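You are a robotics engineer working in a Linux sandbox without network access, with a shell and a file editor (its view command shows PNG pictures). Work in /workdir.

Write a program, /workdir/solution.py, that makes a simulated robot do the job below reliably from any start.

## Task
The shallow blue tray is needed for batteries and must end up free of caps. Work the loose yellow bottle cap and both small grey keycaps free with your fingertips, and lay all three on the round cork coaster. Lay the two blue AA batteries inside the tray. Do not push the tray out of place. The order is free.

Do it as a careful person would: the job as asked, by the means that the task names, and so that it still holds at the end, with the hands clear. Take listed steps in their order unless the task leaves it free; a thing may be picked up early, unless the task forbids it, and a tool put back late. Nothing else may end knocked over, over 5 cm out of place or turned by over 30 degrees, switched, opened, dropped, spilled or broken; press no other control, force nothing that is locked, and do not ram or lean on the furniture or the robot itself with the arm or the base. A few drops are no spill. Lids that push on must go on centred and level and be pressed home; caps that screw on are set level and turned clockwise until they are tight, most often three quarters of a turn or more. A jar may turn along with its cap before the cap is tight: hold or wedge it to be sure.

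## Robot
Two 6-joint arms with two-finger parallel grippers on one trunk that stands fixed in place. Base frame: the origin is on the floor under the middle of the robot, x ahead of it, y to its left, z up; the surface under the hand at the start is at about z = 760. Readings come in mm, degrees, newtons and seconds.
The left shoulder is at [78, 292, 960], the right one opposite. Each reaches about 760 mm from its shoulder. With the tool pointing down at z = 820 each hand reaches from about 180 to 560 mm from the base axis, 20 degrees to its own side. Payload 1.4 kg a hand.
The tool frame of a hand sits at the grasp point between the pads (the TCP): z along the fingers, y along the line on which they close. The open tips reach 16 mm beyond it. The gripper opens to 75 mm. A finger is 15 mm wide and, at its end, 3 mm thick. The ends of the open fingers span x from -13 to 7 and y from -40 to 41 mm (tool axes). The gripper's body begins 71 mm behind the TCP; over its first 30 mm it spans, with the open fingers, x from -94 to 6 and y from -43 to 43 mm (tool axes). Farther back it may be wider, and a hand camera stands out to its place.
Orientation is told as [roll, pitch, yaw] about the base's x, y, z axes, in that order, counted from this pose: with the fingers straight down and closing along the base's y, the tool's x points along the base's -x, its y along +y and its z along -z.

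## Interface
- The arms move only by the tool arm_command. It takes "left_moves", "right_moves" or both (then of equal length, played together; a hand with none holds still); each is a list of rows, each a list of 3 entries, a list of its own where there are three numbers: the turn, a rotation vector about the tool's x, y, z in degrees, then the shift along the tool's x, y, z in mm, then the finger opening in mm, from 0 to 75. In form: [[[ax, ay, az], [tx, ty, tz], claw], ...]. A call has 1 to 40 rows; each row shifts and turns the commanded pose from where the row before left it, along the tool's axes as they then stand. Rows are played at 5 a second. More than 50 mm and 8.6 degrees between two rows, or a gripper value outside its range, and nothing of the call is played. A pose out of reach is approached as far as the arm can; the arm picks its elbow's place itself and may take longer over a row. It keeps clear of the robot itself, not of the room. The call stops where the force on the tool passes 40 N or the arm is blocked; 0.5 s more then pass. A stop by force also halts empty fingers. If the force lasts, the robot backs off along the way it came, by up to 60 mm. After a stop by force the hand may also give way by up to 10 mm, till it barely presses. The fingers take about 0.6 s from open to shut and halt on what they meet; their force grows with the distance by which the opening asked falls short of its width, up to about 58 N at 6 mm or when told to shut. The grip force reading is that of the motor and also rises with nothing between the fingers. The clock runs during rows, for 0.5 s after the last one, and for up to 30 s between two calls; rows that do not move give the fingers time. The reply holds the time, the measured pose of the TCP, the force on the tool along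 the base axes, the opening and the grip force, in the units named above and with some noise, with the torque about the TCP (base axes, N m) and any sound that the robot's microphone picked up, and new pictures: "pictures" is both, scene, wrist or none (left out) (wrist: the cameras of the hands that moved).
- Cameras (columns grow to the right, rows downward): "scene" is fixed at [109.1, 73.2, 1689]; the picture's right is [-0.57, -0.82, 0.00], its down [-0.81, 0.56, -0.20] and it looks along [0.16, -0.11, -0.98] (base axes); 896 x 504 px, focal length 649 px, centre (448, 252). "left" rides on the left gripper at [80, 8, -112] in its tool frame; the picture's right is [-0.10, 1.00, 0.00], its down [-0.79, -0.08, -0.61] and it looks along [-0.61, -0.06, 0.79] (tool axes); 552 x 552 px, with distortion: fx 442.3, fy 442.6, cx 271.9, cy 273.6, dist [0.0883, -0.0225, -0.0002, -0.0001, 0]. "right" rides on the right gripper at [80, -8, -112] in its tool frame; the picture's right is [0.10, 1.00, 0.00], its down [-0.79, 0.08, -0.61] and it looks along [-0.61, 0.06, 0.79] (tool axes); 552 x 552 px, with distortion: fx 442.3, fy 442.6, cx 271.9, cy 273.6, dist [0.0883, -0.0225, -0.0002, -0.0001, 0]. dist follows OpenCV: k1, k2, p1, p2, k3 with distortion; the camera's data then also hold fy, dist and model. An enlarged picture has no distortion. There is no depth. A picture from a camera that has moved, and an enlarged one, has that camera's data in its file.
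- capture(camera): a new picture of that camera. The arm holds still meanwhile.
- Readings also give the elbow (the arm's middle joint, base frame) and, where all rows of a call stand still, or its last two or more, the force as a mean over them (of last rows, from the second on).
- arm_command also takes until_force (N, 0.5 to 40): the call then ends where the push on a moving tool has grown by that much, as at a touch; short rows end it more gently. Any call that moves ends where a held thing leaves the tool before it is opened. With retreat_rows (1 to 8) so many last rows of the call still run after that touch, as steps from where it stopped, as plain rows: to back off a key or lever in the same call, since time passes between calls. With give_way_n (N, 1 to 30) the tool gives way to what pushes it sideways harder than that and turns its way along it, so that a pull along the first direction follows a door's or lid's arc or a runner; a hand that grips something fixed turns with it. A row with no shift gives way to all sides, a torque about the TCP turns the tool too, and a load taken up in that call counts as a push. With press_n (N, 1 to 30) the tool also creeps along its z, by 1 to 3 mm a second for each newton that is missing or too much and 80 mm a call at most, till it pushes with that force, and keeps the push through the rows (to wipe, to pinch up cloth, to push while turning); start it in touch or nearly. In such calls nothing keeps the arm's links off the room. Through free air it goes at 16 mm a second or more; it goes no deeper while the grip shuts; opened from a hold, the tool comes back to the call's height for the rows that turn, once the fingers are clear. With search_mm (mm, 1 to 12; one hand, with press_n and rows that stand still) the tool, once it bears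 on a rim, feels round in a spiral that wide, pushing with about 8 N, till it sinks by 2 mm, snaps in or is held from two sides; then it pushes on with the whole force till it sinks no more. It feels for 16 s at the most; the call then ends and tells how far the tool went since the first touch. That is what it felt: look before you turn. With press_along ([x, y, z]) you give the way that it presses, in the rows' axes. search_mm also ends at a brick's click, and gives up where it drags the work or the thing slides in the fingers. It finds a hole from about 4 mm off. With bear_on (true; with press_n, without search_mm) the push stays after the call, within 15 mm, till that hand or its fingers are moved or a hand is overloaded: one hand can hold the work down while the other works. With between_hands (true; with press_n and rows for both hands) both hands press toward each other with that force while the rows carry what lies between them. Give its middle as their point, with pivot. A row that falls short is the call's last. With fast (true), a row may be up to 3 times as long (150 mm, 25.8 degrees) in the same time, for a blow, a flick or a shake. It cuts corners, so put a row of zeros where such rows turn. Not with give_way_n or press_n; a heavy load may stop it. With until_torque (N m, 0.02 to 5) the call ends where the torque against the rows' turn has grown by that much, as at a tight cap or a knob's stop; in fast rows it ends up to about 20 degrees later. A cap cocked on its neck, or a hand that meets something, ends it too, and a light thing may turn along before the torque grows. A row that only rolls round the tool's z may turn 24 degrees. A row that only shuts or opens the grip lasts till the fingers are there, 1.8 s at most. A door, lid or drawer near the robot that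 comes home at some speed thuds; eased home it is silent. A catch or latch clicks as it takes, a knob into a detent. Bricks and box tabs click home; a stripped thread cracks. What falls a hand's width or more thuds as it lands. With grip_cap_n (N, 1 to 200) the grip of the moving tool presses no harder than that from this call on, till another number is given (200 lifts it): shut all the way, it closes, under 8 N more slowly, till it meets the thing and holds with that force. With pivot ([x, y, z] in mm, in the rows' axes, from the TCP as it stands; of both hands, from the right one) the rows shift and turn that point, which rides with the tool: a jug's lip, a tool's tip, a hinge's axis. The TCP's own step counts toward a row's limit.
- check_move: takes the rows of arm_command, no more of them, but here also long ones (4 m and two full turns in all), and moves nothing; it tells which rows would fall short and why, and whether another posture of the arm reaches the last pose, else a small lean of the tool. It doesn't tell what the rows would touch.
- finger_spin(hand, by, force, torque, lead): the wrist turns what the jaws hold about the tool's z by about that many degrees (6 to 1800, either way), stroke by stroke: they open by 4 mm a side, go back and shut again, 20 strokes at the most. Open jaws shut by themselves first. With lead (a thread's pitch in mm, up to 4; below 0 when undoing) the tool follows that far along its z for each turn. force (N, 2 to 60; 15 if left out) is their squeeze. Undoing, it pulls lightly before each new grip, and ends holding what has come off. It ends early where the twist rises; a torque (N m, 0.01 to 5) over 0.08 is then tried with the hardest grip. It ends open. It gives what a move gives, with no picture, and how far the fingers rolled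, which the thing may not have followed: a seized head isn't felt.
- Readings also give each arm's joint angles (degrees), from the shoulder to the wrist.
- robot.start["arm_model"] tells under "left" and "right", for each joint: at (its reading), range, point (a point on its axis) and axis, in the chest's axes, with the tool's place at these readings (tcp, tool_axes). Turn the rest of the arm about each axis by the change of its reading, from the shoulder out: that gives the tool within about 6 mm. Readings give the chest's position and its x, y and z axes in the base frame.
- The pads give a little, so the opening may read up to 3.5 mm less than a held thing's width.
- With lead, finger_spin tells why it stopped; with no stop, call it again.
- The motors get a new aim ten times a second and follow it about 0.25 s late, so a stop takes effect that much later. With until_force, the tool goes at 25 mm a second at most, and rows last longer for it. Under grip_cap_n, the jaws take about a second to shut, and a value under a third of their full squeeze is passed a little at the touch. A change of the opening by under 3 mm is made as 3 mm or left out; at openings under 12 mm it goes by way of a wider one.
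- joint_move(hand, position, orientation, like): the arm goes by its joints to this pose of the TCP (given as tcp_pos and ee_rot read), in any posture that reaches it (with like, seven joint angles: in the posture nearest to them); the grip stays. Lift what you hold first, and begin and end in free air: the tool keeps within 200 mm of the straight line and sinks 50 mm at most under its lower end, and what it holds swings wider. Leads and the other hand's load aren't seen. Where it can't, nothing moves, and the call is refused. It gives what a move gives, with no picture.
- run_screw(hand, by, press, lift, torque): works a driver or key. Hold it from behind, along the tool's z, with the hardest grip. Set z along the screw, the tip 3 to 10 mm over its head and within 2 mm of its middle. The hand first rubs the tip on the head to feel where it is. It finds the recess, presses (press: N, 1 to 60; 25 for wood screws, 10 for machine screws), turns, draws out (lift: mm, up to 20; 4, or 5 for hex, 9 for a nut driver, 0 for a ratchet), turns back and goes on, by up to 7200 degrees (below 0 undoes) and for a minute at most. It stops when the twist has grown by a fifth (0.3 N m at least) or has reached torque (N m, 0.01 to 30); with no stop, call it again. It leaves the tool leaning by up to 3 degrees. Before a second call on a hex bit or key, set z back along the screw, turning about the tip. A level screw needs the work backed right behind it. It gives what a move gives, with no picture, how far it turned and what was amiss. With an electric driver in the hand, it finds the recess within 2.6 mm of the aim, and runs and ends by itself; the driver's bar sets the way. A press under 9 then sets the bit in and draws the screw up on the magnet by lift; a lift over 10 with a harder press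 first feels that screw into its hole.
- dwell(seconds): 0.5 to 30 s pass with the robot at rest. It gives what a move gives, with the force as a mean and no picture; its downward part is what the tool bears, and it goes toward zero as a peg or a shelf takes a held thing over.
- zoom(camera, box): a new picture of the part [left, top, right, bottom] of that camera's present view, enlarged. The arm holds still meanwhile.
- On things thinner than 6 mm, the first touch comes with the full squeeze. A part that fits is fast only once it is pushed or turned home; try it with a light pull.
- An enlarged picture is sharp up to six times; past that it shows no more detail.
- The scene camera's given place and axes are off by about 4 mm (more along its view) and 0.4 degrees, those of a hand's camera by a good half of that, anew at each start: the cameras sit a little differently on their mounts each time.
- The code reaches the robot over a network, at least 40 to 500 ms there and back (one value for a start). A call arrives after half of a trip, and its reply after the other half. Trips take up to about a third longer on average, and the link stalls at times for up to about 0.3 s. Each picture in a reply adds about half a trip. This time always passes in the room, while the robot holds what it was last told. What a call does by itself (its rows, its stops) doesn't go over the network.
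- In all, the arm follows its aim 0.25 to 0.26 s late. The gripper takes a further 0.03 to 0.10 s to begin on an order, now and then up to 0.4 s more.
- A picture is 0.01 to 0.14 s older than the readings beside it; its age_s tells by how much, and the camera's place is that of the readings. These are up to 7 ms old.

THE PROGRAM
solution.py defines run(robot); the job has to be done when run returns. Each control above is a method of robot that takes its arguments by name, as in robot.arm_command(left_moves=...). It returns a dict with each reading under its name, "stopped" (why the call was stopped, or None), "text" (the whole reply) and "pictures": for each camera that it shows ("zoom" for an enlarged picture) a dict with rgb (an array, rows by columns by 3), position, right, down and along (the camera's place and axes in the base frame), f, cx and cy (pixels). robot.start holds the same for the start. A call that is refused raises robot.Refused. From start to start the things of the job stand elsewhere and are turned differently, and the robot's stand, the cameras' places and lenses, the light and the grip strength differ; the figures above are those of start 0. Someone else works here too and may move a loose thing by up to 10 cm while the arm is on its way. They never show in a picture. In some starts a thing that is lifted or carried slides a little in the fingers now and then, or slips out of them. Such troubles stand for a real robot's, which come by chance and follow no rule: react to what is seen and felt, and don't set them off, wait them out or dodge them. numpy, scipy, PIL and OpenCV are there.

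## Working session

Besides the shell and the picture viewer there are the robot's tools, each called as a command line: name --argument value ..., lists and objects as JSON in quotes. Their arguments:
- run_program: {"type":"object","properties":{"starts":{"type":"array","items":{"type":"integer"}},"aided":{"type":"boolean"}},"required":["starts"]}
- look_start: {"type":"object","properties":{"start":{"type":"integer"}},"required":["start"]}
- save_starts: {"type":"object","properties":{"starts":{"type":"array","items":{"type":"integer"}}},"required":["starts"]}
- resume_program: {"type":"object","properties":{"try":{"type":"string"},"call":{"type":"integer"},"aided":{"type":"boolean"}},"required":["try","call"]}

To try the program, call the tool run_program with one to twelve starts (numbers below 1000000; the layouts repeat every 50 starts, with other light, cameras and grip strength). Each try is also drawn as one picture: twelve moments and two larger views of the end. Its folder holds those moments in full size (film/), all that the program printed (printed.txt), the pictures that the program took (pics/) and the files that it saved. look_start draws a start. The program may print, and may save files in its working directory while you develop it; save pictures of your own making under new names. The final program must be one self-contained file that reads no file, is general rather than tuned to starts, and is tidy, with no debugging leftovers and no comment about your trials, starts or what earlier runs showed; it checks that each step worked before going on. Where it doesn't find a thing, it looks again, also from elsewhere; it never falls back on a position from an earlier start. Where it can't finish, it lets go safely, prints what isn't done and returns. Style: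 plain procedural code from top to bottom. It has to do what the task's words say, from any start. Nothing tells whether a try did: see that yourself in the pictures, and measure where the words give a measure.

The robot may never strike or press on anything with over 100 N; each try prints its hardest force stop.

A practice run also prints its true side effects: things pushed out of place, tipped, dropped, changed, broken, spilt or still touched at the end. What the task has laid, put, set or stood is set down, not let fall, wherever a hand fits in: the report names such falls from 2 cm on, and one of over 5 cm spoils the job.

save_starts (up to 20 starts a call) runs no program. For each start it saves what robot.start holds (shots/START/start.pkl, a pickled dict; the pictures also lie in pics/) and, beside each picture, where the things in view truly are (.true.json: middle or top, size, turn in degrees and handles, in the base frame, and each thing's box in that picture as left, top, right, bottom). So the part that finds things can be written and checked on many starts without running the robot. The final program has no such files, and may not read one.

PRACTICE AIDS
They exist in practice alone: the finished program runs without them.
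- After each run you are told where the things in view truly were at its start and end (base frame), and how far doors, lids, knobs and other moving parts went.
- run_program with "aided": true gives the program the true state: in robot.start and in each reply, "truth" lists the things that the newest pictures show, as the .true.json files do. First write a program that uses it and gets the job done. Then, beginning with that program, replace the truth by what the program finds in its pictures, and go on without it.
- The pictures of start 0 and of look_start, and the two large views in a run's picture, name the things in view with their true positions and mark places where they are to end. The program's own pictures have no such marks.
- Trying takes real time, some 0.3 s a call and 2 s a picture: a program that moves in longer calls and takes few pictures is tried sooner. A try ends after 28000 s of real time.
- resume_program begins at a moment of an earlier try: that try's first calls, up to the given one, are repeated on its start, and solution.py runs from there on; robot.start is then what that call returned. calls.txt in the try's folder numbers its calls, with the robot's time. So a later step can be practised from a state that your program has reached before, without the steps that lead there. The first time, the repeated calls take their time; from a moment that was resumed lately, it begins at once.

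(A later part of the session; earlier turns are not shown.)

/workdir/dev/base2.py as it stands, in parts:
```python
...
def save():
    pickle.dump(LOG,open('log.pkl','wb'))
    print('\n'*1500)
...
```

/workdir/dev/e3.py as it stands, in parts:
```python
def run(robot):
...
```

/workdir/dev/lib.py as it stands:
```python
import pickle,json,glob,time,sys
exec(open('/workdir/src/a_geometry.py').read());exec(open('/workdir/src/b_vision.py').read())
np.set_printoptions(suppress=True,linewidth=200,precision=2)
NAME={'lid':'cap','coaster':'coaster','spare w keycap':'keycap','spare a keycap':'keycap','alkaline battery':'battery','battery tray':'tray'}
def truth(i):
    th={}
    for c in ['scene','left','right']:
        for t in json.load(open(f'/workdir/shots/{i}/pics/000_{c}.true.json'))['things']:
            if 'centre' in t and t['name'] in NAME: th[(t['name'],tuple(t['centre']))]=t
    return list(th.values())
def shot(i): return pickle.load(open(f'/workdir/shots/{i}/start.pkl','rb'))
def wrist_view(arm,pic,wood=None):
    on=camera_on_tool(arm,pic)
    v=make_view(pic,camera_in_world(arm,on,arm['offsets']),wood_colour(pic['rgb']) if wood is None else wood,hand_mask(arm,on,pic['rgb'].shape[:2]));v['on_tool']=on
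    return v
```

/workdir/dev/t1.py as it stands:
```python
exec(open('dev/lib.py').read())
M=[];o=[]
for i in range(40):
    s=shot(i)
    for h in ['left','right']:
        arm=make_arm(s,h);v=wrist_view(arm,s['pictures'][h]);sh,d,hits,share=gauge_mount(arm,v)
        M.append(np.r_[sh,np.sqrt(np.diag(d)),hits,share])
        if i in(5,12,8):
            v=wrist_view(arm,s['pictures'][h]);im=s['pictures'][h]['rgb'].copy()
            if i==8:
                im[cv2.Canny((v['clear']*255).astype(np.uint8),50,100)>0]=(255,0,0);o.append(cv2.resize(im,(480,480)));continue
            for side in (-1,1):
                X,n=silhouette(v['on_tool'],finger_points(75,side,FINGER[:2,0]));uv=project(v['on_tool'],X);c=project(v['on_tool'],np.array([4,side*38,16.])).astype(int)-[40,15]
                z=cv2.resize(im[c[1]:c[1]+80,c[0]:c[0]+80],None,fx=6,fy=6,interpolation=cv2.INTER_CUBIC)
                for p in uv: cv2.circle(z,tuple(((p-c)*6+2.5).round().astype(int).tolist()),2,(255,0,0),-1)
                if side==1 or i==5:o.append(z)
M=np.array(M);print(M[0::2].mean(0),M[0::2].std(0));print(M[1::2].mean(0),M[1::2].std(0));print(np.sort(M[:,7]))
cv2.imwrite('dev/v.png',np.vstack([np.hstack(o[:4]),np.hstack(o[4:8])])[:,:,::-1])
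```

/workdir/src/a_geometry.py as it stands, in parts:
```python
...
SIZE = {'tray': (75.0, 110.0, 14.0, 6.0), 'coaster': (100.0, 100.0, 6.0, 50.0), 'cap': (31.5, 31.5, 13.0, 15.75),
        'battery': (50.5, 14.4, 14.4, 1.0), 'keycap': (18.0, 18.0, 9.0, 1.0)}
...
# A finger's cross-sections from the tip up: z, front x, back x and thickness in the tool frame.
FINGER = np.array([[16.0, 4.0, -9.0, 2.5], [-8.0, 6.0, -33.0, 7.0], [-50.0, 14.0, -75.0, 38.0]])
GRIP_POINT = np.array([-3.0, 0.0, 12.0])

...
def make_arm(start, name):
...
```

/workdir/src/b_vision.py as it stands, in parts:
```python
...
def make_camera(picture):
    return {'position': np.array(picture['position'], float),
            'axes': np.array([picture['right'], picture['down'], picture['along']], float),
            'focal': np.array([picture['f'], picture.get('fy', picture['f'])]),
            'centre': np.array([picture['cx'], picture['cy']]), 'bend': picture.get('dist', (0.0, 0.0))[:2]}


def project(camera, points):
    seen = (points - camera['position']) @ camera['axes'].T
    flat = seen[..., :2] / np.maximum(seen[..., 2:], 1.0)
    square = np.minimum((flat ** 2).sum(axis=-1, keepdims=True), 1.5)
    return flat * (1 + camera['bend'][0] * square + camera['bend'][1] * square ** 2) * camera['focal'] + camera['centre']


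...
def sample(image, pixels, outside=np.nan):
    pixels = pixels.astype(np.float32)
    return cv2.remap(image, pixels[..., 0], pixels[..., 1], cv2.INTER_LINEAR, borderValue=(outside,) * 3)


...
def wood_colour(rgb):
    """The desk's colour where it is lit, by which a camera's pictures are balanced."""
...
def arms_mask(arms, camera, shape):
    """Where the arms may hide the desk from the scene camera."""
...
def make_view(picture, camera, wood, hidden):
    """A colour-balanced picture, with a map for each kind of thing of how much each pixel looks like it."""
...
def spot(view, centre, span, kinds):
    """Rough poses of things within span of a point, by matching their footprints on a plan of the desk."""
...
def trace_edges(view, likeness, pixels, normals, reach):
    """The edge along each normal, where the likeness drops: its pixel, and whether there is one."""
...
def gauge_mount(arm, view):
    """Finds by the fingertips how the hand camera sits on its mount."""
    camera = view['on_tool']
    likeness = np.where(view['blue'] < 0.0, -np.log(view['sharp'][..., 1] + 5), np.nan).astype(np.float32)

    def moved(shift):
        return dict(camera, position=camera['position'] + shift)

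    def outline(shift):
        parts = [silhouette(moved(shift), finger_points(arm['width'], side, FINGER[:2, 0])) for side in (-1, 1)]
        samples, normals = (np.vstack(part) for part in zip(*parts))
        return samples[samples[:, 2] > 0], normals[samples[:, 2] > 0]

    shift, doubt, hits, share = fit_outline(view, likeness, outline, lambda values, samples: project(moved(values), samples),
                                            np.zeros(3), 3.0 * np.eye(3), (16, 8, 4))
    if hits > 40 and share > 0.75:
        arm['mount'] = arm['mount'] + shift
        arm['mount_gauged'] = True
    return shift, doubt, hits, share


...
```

View /workdir/dev/v.png

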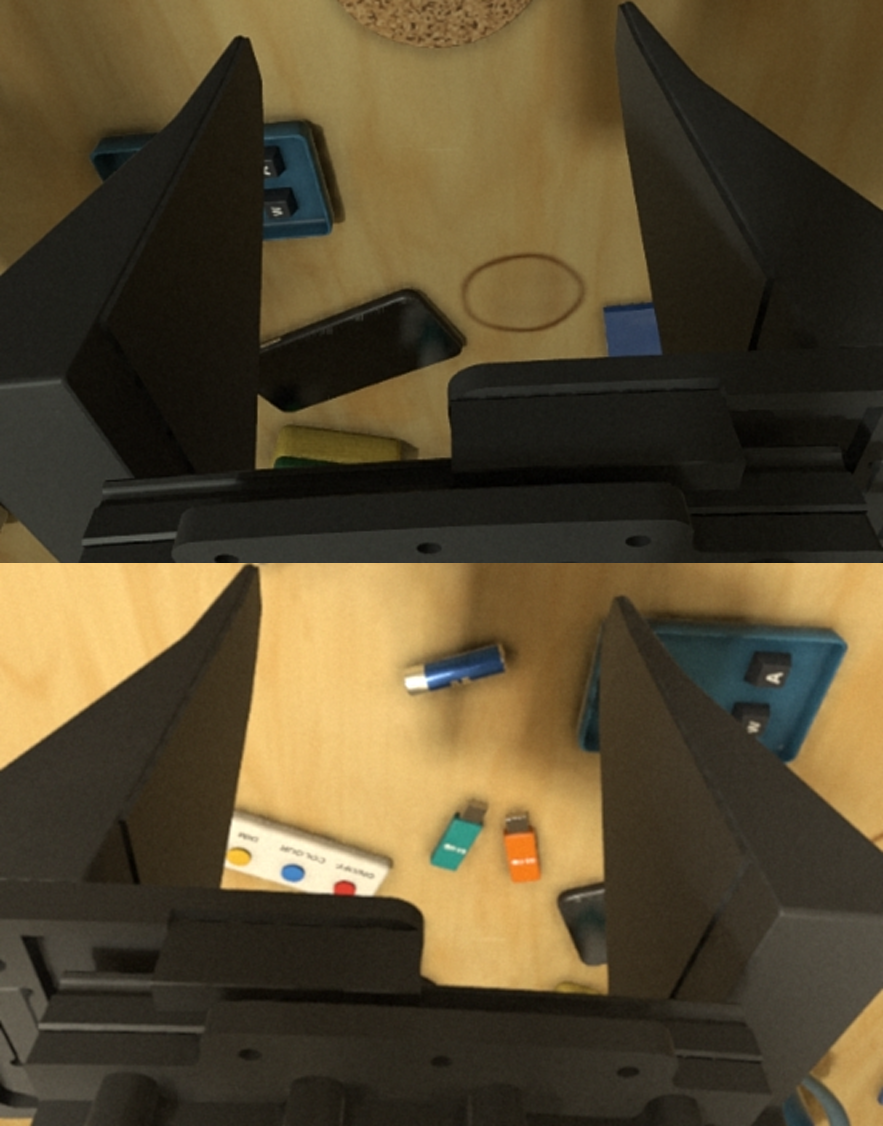

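```bash
cd /workdir; cat > dev/t3.py <<'E'
exec(open('dev/lib.py').read())
# gather dense outline points of the fingers (contour of dark region near expected) and fit shape + mounts
V=[]
for i in range(40):
    s=shot(i)
    for h in ['left','right']:
        arm=make_arm(s,h);v=wrist_view(arm,s['pictures'][h]);V.append((i,h,arm,v))
def verts(p,side,w=75):
    xf0,t0,xb0,xb1,z1,xf1,t1,xf2,t2,y0=p
    g=w/2+y0
    return np.array([[-65,side*g,-40],[xb1,side*g,-8],[xb0,side*g,16],[xf0,side*g,16],[xf0,side*(g+t0),16],[xf1,side*(g+t1),z1],[xf2,side*(g+t2),-45]])
def samples(p,side):
    v=verts(p,side);X=[];seg=[]
    for k,n in zip(range(1,6),(16,8,2,16,14)):
        sh=(np.arange(n)+.5)/n
        if k==5: sh=sh*.6
        X.append(v[k]+sh[:,None]*(v[k+1]-v[k]));seg+= [k]*n
    X=np.vstack(X);seg=np.array(seg)
    return X,v[seg+1]-v[seg],seg
p=np.array([4,2.0,-9,-33,-8,6,7,10,30,0]);M=np.zeros((80,3))
for it,reach in enumerate((14,10,6,4,3,3)):
    E=[]
    for (i,h,arm,v),m in zip(V,M):
        cam=dict(v['on_tool'],position=v['on_tool']['position']+m)
        like=np.where(v['blue']<0.0,-np.log(v['sharp'][...,1]+5),np.nan).astype(np.float32)
        e=[]
        for side in(-1,1):
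            X,T,seg=samples(p,side);uv=project(cam,X);run=project(cam,X+.01*T)-uv
            n=run[:,::-1]*[1,-1]/np.linalg.norm(run,axis=1,keepdims=True)
            c=project(cam,np.array([-5,side*39,0.]))
            n*=np.sign(n[28]@(uv[28]-c))
            ed,ok=trace_edges(v,like,uv,n,reach);e.append((ed,n,ok))
        E.append(e)
    def res1(k,p,m):
        v=V[k][3];cam=dict(v['on_tool'],position=v['on_tool']['position']+m);r=[]
        for side,(ed,n,ok) in zip((-1,1),E[k]):
            r.append(((project(cam,samples(p,side)[0])-ed)*n).sum(1)*ok)
        r=np.concatenate(r)/(reach/5)
        return np.r_[np.sign(r)*np.sqrt(np.log1p(r**2)),m/2.0]
    p0=np.array([4,2.0,-9,-33,-8,6,7,10,30,0]);ps=np.array([3,2,3,5,5,3,3,5,10,1.])
    def res(x):
        return np.concatenate([res1(k,x[:10],x[10+3*k:13+3*k]) for k in range(80)]+[(x[:10]-p0)/ps,x[10:].reshape(-1,3).mean(0)*30])
    n1=len(res1(0,p,M[0]))
    for _ in range(6):
        x=np.r_[p,M.ravel()];r0=res(x);Jm=np.zeros((len(r0),len(x)))
        for a in range(10):
            d=x.copy();d[a]+=1e-3;Jm[:,a]=(res(d)-r0)/1e-3
        for a in range(3):
            d=x.copy();d[10+a::3]+=1e-3;dr=(res(d)-r0)/1e-3
            for k in range(80): Jm[k*n1:(k+1)*n1,10+3*k+a]=dr[k*n1:(k+1)*n1];Jm[-3+a,10+3*k+a]=30/80
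        x=x-np.linalg.lstsq(Jm,r0,rcond=None)[0];p=x[:10];M=x[10:].reshape(-1,3)
    R=res(x)[:80*n1].reshape(80,-1)[:,:-3]
    print(reach,p,'mean',M.mean(0),'sd',M.std(0),'rms',R.std(),'ok',np.mean([[e[2].mean() for e in ee] for ee in E]))
print(np.median(R,0)[:56]);print(M[0::2].mean(0),M[1::2].mean(0))
np.save('dev/M.npy',M)
E
time python dev/t3.py
```

```text
14 [  5.76   2.58  -7.29 -24.   -12.73   8.11   6.11   9.27  14.08   0.26] mean [-0.    0.14  0.  ] sd [1.85 1.39 1.69] rms 0.4422732256019689 ok 0.7674107142857143
10 [  5.93   2.68  -6.44 -25.19 -12.96   6.91   7.06   7.63  19.04   0.14] mean [-0.    0.15  0.  ] sd [1.92 1.33 2.07] rms 0.3130158253393856 ok 0.8224330357142857
6 [  5.93   2.72  -6.15 -24.91 -11.85   6.65   7.13   7.18  20.32   0.08] mean [0.   0.16 0.  ] sd [1.94 1.33 2.14] rms 0.308812364553048 ok 0.80703125
4 [  5.95   2.75  -5.98 -24.88 -11.71   6.6    7.15   7.2   20.33   0.06] mean [0.   0.17 0.  ] sd [1.95 1.33 2.2 ] rms 0.358555708587378 ok 0.7983258928571428
3 [  5.96   2.75  -5.92 -24.86 -11.67   6.58   7.17   7.21  20.32   0.05] mean [0.01 0.17 0.  ] sd [1.95 1.33 2.21] rms 0.4224380461730953 ok 0.7952008928571428
3 [  5.96   2.75  -5.91 -24.86 -11.67   6.58   7.17   7.23  20.3    0.05] mean [0.01 0.17 0.  ] sd [1.95 1.33 2.21] rms 0.42272915930048804 ok 0.7949776785714286
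[ 0.74  0.57  0.37  0.08 -0.11 -0.32 -0.39 -0.34 -0.25 -0.11 -0.    0.1   0.09  0.27  0.4   0.54  0.28  0.    0.    0.    0.    0.    0.    0.02  0.89 -0.42  0.   -0.02  0.    0.    0.    0.    0.
  0.    0.    0.    0.    0.    0.06  0.03  0.01 -0.09 -0.01  0.03  0.05  0.1   0.07  0.06  0.    0.01  0.    0.04  0.    0.05  0.    0.02]
[ 0.05  0.38 -0.03] [-0.04 -0.04  0.03]
real	0m14.277s
user	0m18.561s
sys	0m1.655s
```

```bash
cd /workdir; python - <<'E'
import re
p='src/a_geometry.py';s=open(p).read()
s=s.replace("FINGER = np.array([[16.0, 4.0, -9.0, 2.5], [-8.0, 6.0, -33.0, 7.0], [-50.0, 14.0, -75.0, 38.0]])","FINGER = np.array([[16.0, 6.0, -6.0, 2.8], [-11.7, 6.6, -27.8, 7.2], [-60.0, 7.5, -68.0, 26.5]])")
s=s.replace("GRIP_POINT = np.array([-3.0, 0.0, 12.0])","GRIP_POINT = np.array([-1.0, 0.0, 12.0])")
open(p,'w').write(s)
E
cat >> dev/t1.py <<'E'
M0=np.load('dev/M.npy');ok=M[:,7]>.7;print(ok.sum(),(M[:,:3]-M0)[ok].mean(0),(M[:,:3]-M0)[ok].std(0));print(M[~ok],M0[~ok])
E
python dev/t1.py
```

```text
[-0.09  0.47  0.3   0.09  0.05  0.21 60.62  0.73] [ 2.31  1.37  2.1   0.02  0.01  0.05 14.5   0.14]
[-0.06 -0.01  0.23  0.09  0.04  0.17 77.25  0.85] [ 1.8   1.3   2.31  0.02  0.01  0.03 11.98  0.13]
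[0.39 0.43 0.54 0.59 0.61 0.62 0.63 0.63 0.63 0.63 0.64 0.64 0.64 0.64 0.65 0.65 0.65 0.65 0.66 0.66 0.67 0.67 0.69 0.7  0.7  0.71 0.71 0.72 0.72 0.72 0.73 0.73 0.73 0.73 0.74 0.74 0.77 0.77 0.78
 0.79 0.79 0.8  0.8  0.81 0.81 0.82 0.82 0.85 0.85 0.85 0.86 0.87 0.87 0.88 0.88 0.9  0.9  0.91 0.92 0.93 0.95 0.96 0.96 0.96 0.97 0.97 0.98 0.98 0.99 0.99 0.99 0.99 0.99 1.   1.   1.   1.   1.
 1.   1.  ]
57 [-0.03  0.02  0.19] [0.08 0.06 0.14]
[[ 2.95 -0.33  0.48  0.12  0.07  0.3  33.    0.39]
 [ 1.31  0.88 -0.62  0.1   0.07  0.28 49.    0.54]
 [ 0.55  1.13 -3.49  0.08  0.05  0.2  60.    0.69]
 [-1.8   0.91  1.89  0.15  0.06  0.28 37.    0.63]
 [ 1.05 -1.86 -0.33  0.1   0.04  0.23 58.    0.64]
 [-2.08  1.05  0.51  0.15  0.07  0.31 40.    0.63]
 [-0.16  0.33  1.08  0.09  0.06  0.23 57.    0.63]
 [-3.69  0.53  0.25  0.09  0.05  0.26 43.    0.61]
 [ 1.77  0.31 -1.79  0.11  0.04  0.21 53.    0.63]
 [ 1.07 -0.44 -3.59  0.12  0.05  0.27 56.    0.64]
 [-6.32  2.68  3.17  0.08  0.05  0.2  63.    0.67]
 [-0.31 -0.48  0.14  0.12  0.05  0.22 57.    0.65]
 [ 5.19  2.58  0.69  0.1   0.06  0.24 60.    0.67]
 [-0.22 -0.98 -2.8   0.09  0.05  0.22 58.    0.64]
 [ 1.36 -0.65  2.56  0.1   0.05  0.24 61.    0.66]
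 [-0.78 -0.19  2.28  0.11  0.04  0.21 60.    0.65]
 [-0.14  2.29  0.39  0.09  0.05  0.22 55.    0.65]
 [-1.4   0.51  5.89  0.12  0.06  0.26 58.    0.62]
 [-1.19 -2.56  2.34  0.08  0.05  0.21 58.    0.65]
 [-1.58  0.56  1.42  0.11  0.07  0.32 32.    0.43]
 [-1.66 -0.81  2.31  0.1   0.05  0.24 40.    0.59]
 [-0.81  2.11  0.47  0.1   0.05  0.25 42.    0.64]
 [ 2.19  0.6   0.03  0.13  0.06  0.27 40.    0.66]] [[ 2.85 -0.26  0.23]
 [ 1.3   1.   -1.1 ]
 [ 0.68  1.17 -3.96]
 [-1.91  0.91  1.75]
 [ 1.09 -1.83 -0.52]
 [-1.89  0.92  0.49]
 [-0.04  0.32  0.72]
 [-3.71  0.52  0.29]
 [ 1.69  0.36 -2.02]
 [ 1.04 -0.49 -3.51]
 [-1.25  0.05 -3.85]
 [-0.24 -0.56 -0.08]
 [ 5.22  2.59  0.38]
 [-0.28 -1.05 -2.51]
 [ 1.4  -0.68  2.44]
 [-0.69 -0.14  2.03]
 [-0.23  2.19  0.34]
 [-1.15  0.56  5.45]
 [-1.14 -2.64  2.23]
 [-1.62  0.62  0.89]
 [-1.68 -0.86  2.44]
 [-0.93  2.03  0.38]
 [ 1.94  0.7   0.3 ]]
```

View /workdir/dev/v.png

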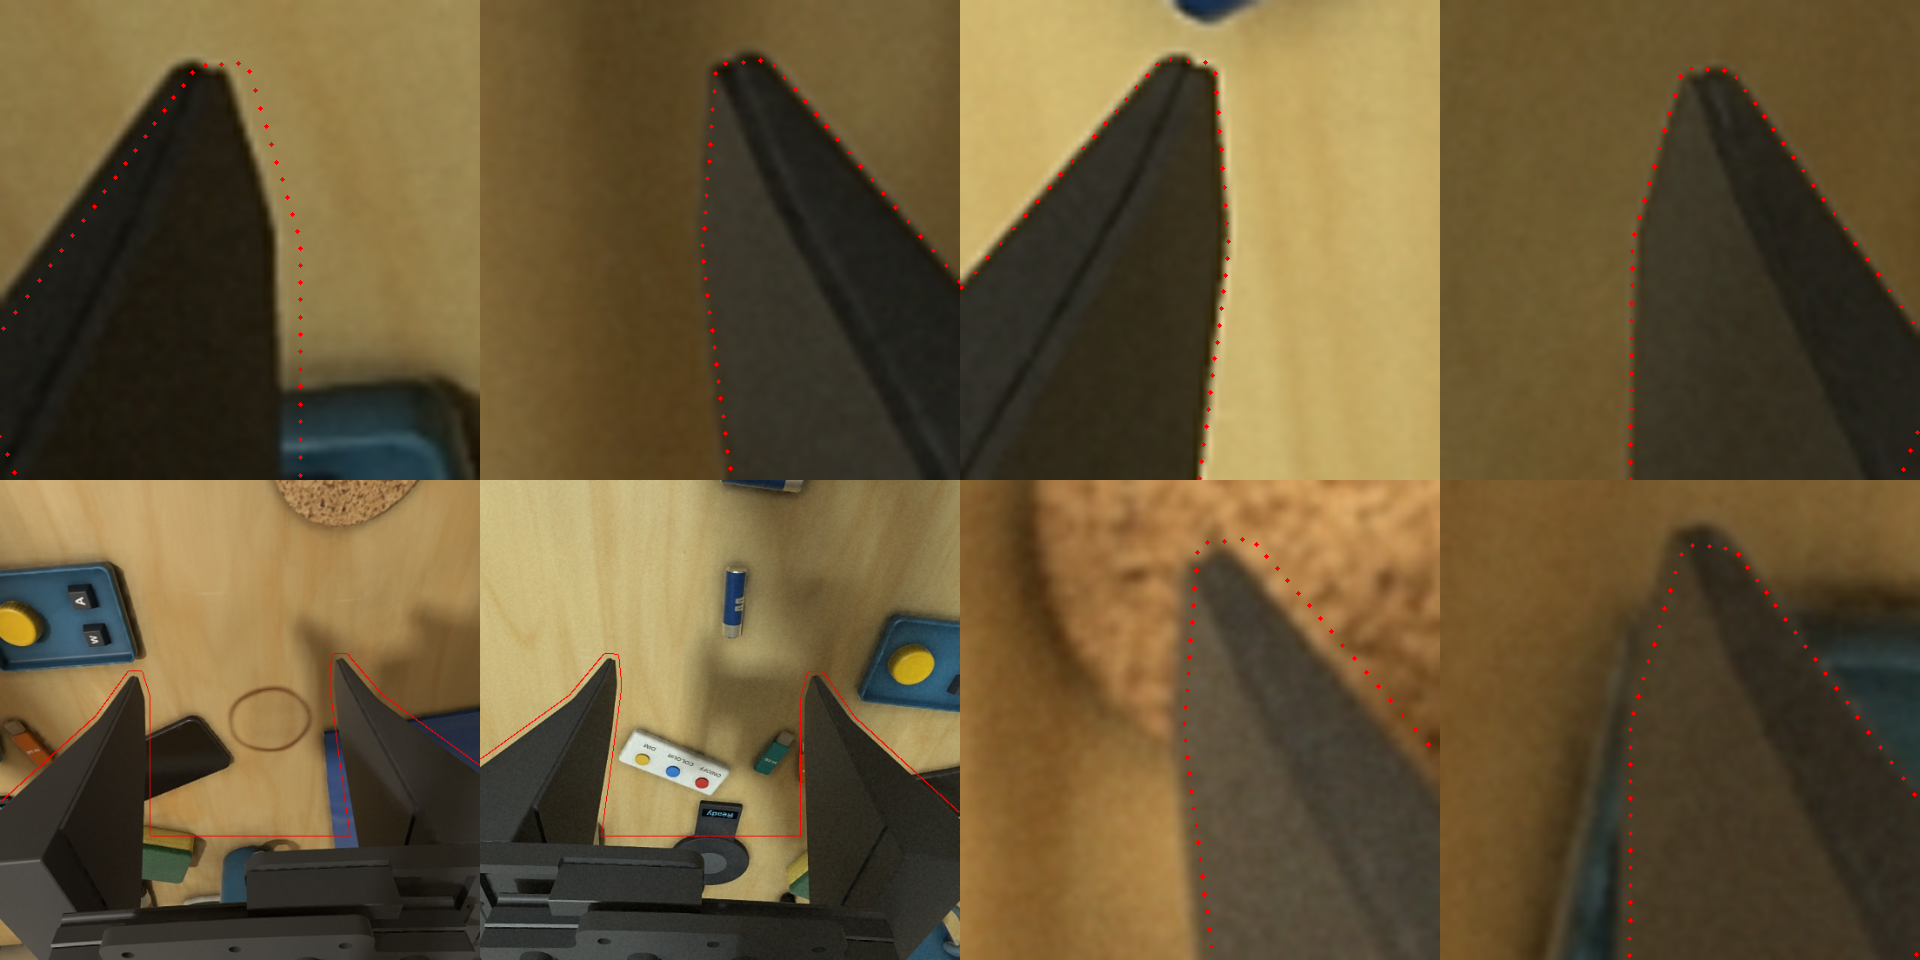

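```bash
cd /workdir; python - <<'E'
p='src/b_vision.py';s=open(p).read()
s=s.replace("""likeness = np.where(view['blue'] < 0.0, -np.log(view['sharp'][..., 1] + 5), np.nan).astype(np.float32)""","""likeness = 2 * (view['blue'] - np.log(view['sharp'][..., 1] + 5))
    likeness[view['blue'] > 0.03] = np.nan""")
s=s.replace("if hits > 40 and share > 0.75:","if hits > 50 and share > 0.8:")
open(p,'w').write(s)
E
python dev/t1.py | head -20
cat > dev/t4.py <<'E'
exec(open('dev/lib.py').read())
# spot on the start's scene pictures
T=0
for i in range(40):
    s=shot(i);arms=[make_arm(s,h) for h in('left','right')];pic=s['pictures']['scene'];cam=make_camera(pic)
    t0=time.time()
    v=make_view(pic,cam,wood_colour(pic['rgb']),arms_mask(arms,cam,pic['rgb'].shape[:2]))
    f=spot(v,(400,-20),(260,420),list(SIZE));T+=time.time()-t0
    tr=truth(i);line=f'{i}: '
    for t in tr:
        k=NAME[t['name']];c=np.array(t['centre']);m=[x for x in f if x['kind']==k and np.linalg.norm(x['pose'][:2]-c[:2])<(25 if k!='keycap' else 14)]
        vis=sample(v['clear'],project(cam,c)[None,None],0.)[0,0]
        line+=f"{k[:3]} "+(f"{m[0]['score']:.2f}" if m else ('MISS' if vis>.5 else 'hid'))+' '
        if m:f=[x for x in f if x is not m[0]]
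    print(line,'|',[(x['kind'][:3],round(x['score'],2)) for x in f if x['score']>.5])
print(T/40)
E
python dev/t4.py
```

```text
[-0.07  0.48  0.24  0.09  0.04  0.18 74.78  0.89] [ 2.32  1.37  2.08  0.02  0.01  0.03 10.59  0.07]
[ 0.03  0.02  0.06  0.08  0.04  0.17 80.45  0.89] [ 1.93  1.27  2.56  0.02  0.01  0.03 11.64  0.12]
[0.61 0.63 0.63 0.66 0.68 0.69 0.69 0.73 0.73 0.75 0.77 0.8  0.81 0.82 0.83 0.83 0.83 0.83 0.84 0.84 0.84 0.84 0.85 0.85 0.85 0.86 0.86 0.87 0.88 0.88 0.88 0.88 0.88 0.88 0.89 0.89 0.89 0.9  0.91
 0.91 0.91 0.92 0.92 0.92 0.92 0.92 0.92 0.93 0.94 0.94 0.94 0.95 0.95 0.95 0.95 0.95 0.95 0.97 0.97 0.97 0.97 0.97 0.98 0.98 0.98 0.99 0.99 0.99 0.99 0.99 1.   1.   1.   1.   1.   1.   1.   1.
 1.   1.  ]
73 [-0.08  0.06  0.24] [0.6  0.31 0.82]
[[ 2.98 -0.31  0.37  0.11  0.04  0.21 57.    0.63]
 [ 4.03 -0.72 -5.68  0.17  0.06  0.3  52.    0.63]
 [ 1.77  0.31 -1.81  0.11  0.04  0.19 61.    0.69]
 [ 2.01 -0.06 -5.25  0.14  0.05  0.23 58.    0.69]
 [-0.35 -0.5   0.17  0.11  0.04  0.21 59.    0.66]
 [ 1.35 -0.65  2.58  0.1   0.04  0.22 63.    0.68]
 [-1.42  0.5   5.92  0.12  0.06  0.26 58.    0.61]] [[ 2.85 -0.26  0.23]
 [ 1.09 -1.83 -0.52]
 [ 1.69  0.36 -2.02]
 [ 1.04 -0.49 -3.51]
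 [-0.24 -0.56 -0.08]
 [ 1.4  -0.68  2.44]
 [-1.15  0.56  5.45]]
0: cap 0.95 coa 0.57 key 0.69 key 0.86 bat hid bat 0.44 tra 0.73  | [('key', 0.65), ('key', 0.52)]
1: cap 0.76 coa 0.63 key 0.69 key 0.64 bat MISS bat MISS tra 0.75  | []
2: cap 0.94 coa 0.57 key 0.69 key 0.78 bat hid bat hid tra 0.73  | [('bat', 0.51), ('key', 0.56), ('key', 0.56), ('key', 0.52)]
3: cap 0.94 coa 0.70 key 0.57 key 0.54 bat 0.50 bat 0.50 tra 0.81  | [('key', 0.6), ('key', 0.59), ('key', 0.53)]
4: cap 0.96 coa 0.67 key 0.57 key 0.61 bat 0.47 bat 0.66 tra 0.79  | [('tra', 0.57), ('tra', 0.54)]
5: cap 0.87 coa 0.74 key 0.53 key 0.55 bat 0.51 bat MISS tra 0.80  | [('tra', 0.58), ('key', 0.65), ('key', 0.65), ('key', 0.62)]
6: cap 0.98 coa 0.74 key 0.64 key 0.61 bat hid bat 0.52 tra 0.80  | [('key', 0.61), ('key', 0.53)]
7: cap 0.72 coa 0.64 key 0.62 key 0.62 bat 0.40 bat MISS tra 0.82  | [('tra', 0.61), ('tra', 0.52), ('key', 0.65), ('key', 0.53)]
8: cap 0.89 coa 0.75 key MISS key MISS bat hid bat 0.47 tra 0.84  | [('key', 0.57), ('key', 0.57), ('key', 0.5)]
9: cap 0.95 coa 0.61 key 0.52 key MISS bat MISS bat 0.46 tra 0.80  | [('key', 0.55), ('key', 0.54), ('key', 0.52), ('key', 0.5)]
10: cap 0.96 coa MISS key 0.77 key 0.83 bat MISS bat 0.50 tra 0.75  | [('key', 0.62), ('key', 0.56)]
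11: cap 0.78 coa 0.53 key 0.67 key 0.64 bat 0.36 bat 0.47 tra 0.81  | [('key', 0.71), ('key', 0.66), ('key', 0.56)]
12: cap 0.89 coa 0.63 key 0.69 key 0.63 bat 0.38 bat MISS tra 0.76  | []
13: cap 0.96 coa 0.80 key 0.50 key MISS bat hid bat 0.38 tra 0.76  | [('key', 0.61), ('key', 0.59), ('key', 0.53), ('key', 0.51)]
14: cap 0.85 coa hid key 0.81 key 0.74 bat 0.41 bat 0.45 tra 0.78  | [('key', 0.54), ('key', 0.52), ('key', 0.51)]
15: cap 0.85 coa hid key 0.54 key 0.49 bat 0.55 bat hid tra 0.83  | [('key', 0.56)]
16: cap 0.95 coa MISS key 0.73 key 0.76 bat 0.54 bat 0.45 tra 0.75  | [('key', 0.53), ('key', 0.51)]
17: cap 0.94 coa 0.61 key 0.62 key 0.53 bat 0.58 bat hid tra 0.81  | [('coa', 0.52), ('key', 0.66)]
18: cap 0.97 coa 0.51 key 0.58 key 0.59 bat MISS bat 0.40 tra 0.79  | [('cap', 0.6), ('key', 0.68), ('key', 0.66), ('key', 0.64)]
19: cap 0.87 coa hid key 0.85 key 0.83 bat 0.40 bat hid tra 0.65  | [('key', 0.51)]
20: cap 0.93 coa 0.57 key 0.56 key 0.54 bat 0.50 bat 0.42 tra 0.80  | [('key', 0.71), ('key', 0.69), ('key', 0.57)]
21: cap 0.85 coa 0.61 key MISS key MISS bat 0.37 bat MISS tra 0.65  | [('bat', 0.68), ('bat', 0.68), ('key', 0.63), ('key', 0.54), ('key', 0.51)]
22: cap 0.85 coa 0.67 key 0.70 key 0.62 bat 0.51 bat 0.50 tra 0.78  | [('key', 0.63)]
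23: cap 0.82 coa 0.60 key MISS key MISS bat 0.52 bat 0.36 tra 0.73  | []
24: cap 0.95 coa 0.59 key MISS key MISS bat 0.41 bat MISS tra 0.73  | [('tra', 0.57), ('key', 0.58), ('key', 0.51)]
25: cap 0.93 coa 0.64 key 0.65 key 0.71 bat 0.46 bat hid tra 0.63  | [('tra', 0.62), ('key', 0.7), ('key', 0.53)]
26: cap 0.89 coa hid key MISS key 0.49 bat MISS bat MISS tra 0.76  | [('key', 0.62), ('key', 0.61), ('key', 0.51), ('key', 0.51)]
27: cap 0.94 coa 0.79 key 0.88 key 0.71 bat 0.45 bat 0.53 tra 0.75  | [('key', 0.69)]
28: cap 0.82 coa 0.39 key 0.52 key 0.51 bat MISS bat 0.49 tra 0.83  | [('tra', 0.55), ('key', 0.55), ('key', 0.55), ('key', 0.52)]
29: cap 0.76 coa 0.53 key 0.76 key MISS bat 0.58 bat MISS tra 0.63  | [('bat', 0.64), ('bat', 0.6), ('key', 0.52)]
30: cap 0.97 coa 0.68 key 0.67 key 0.56 bat MISS bat MISS tra 0.68  | [('key', 0.68)]
31: cap 0.80 coa 0.57 key MISS key MISS bat 0.55 bat MISS tra 0.75  | [('key', 0.65)]
32: cap 0.97 coa 0.60 key 0.59 key 0.53 bat 0.65 bat 0.69 tra 0.80  | [('tra', 0.61), ('tra', 0.51), ('key', 0.53)]
33: cap 0.74 coa 0.74 key 0.58 key 0.52 bat 0.41 bat hid tra 0.83  | [('tra', 0.5)]
34: cap 0.75 coa 0.44 key 0.57 key 0.56 bat 0.36 bat MISS tra 0.77  | []
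35: cap 0.70 coa 0.56 key 0.63 key 0.57 bat 0.72 bat 0.48 tra 0.50  | [('tra', 0.59), ('tra', 0.56)]
36: cap 0.92 coa hid key 0.80 key 0.82 bat MISS bat 0.49 tra 0.79  | [('key', 0.6), ('key', 0.53), ('key', 0.52)]
37: cap MISS coa 0.74 key 0.50 key 0.56 bat 0.56 bat 0.55 tra 0.82  | [('key', 0.56), ('key', 0.54)]
38: cap MISS coa 0.54 key 0.54 key 0.54 bat MISS bat MISS tra 0.80  | [('key', 0.73), ('key', 0.53)]
39: cap 0.74 coa 0.65 key 0.52 key 0.49 bat hid bat MISS tra 0.83  | [('tra', 0.51), ('key', 0.71)]
1.1120299637317657
```

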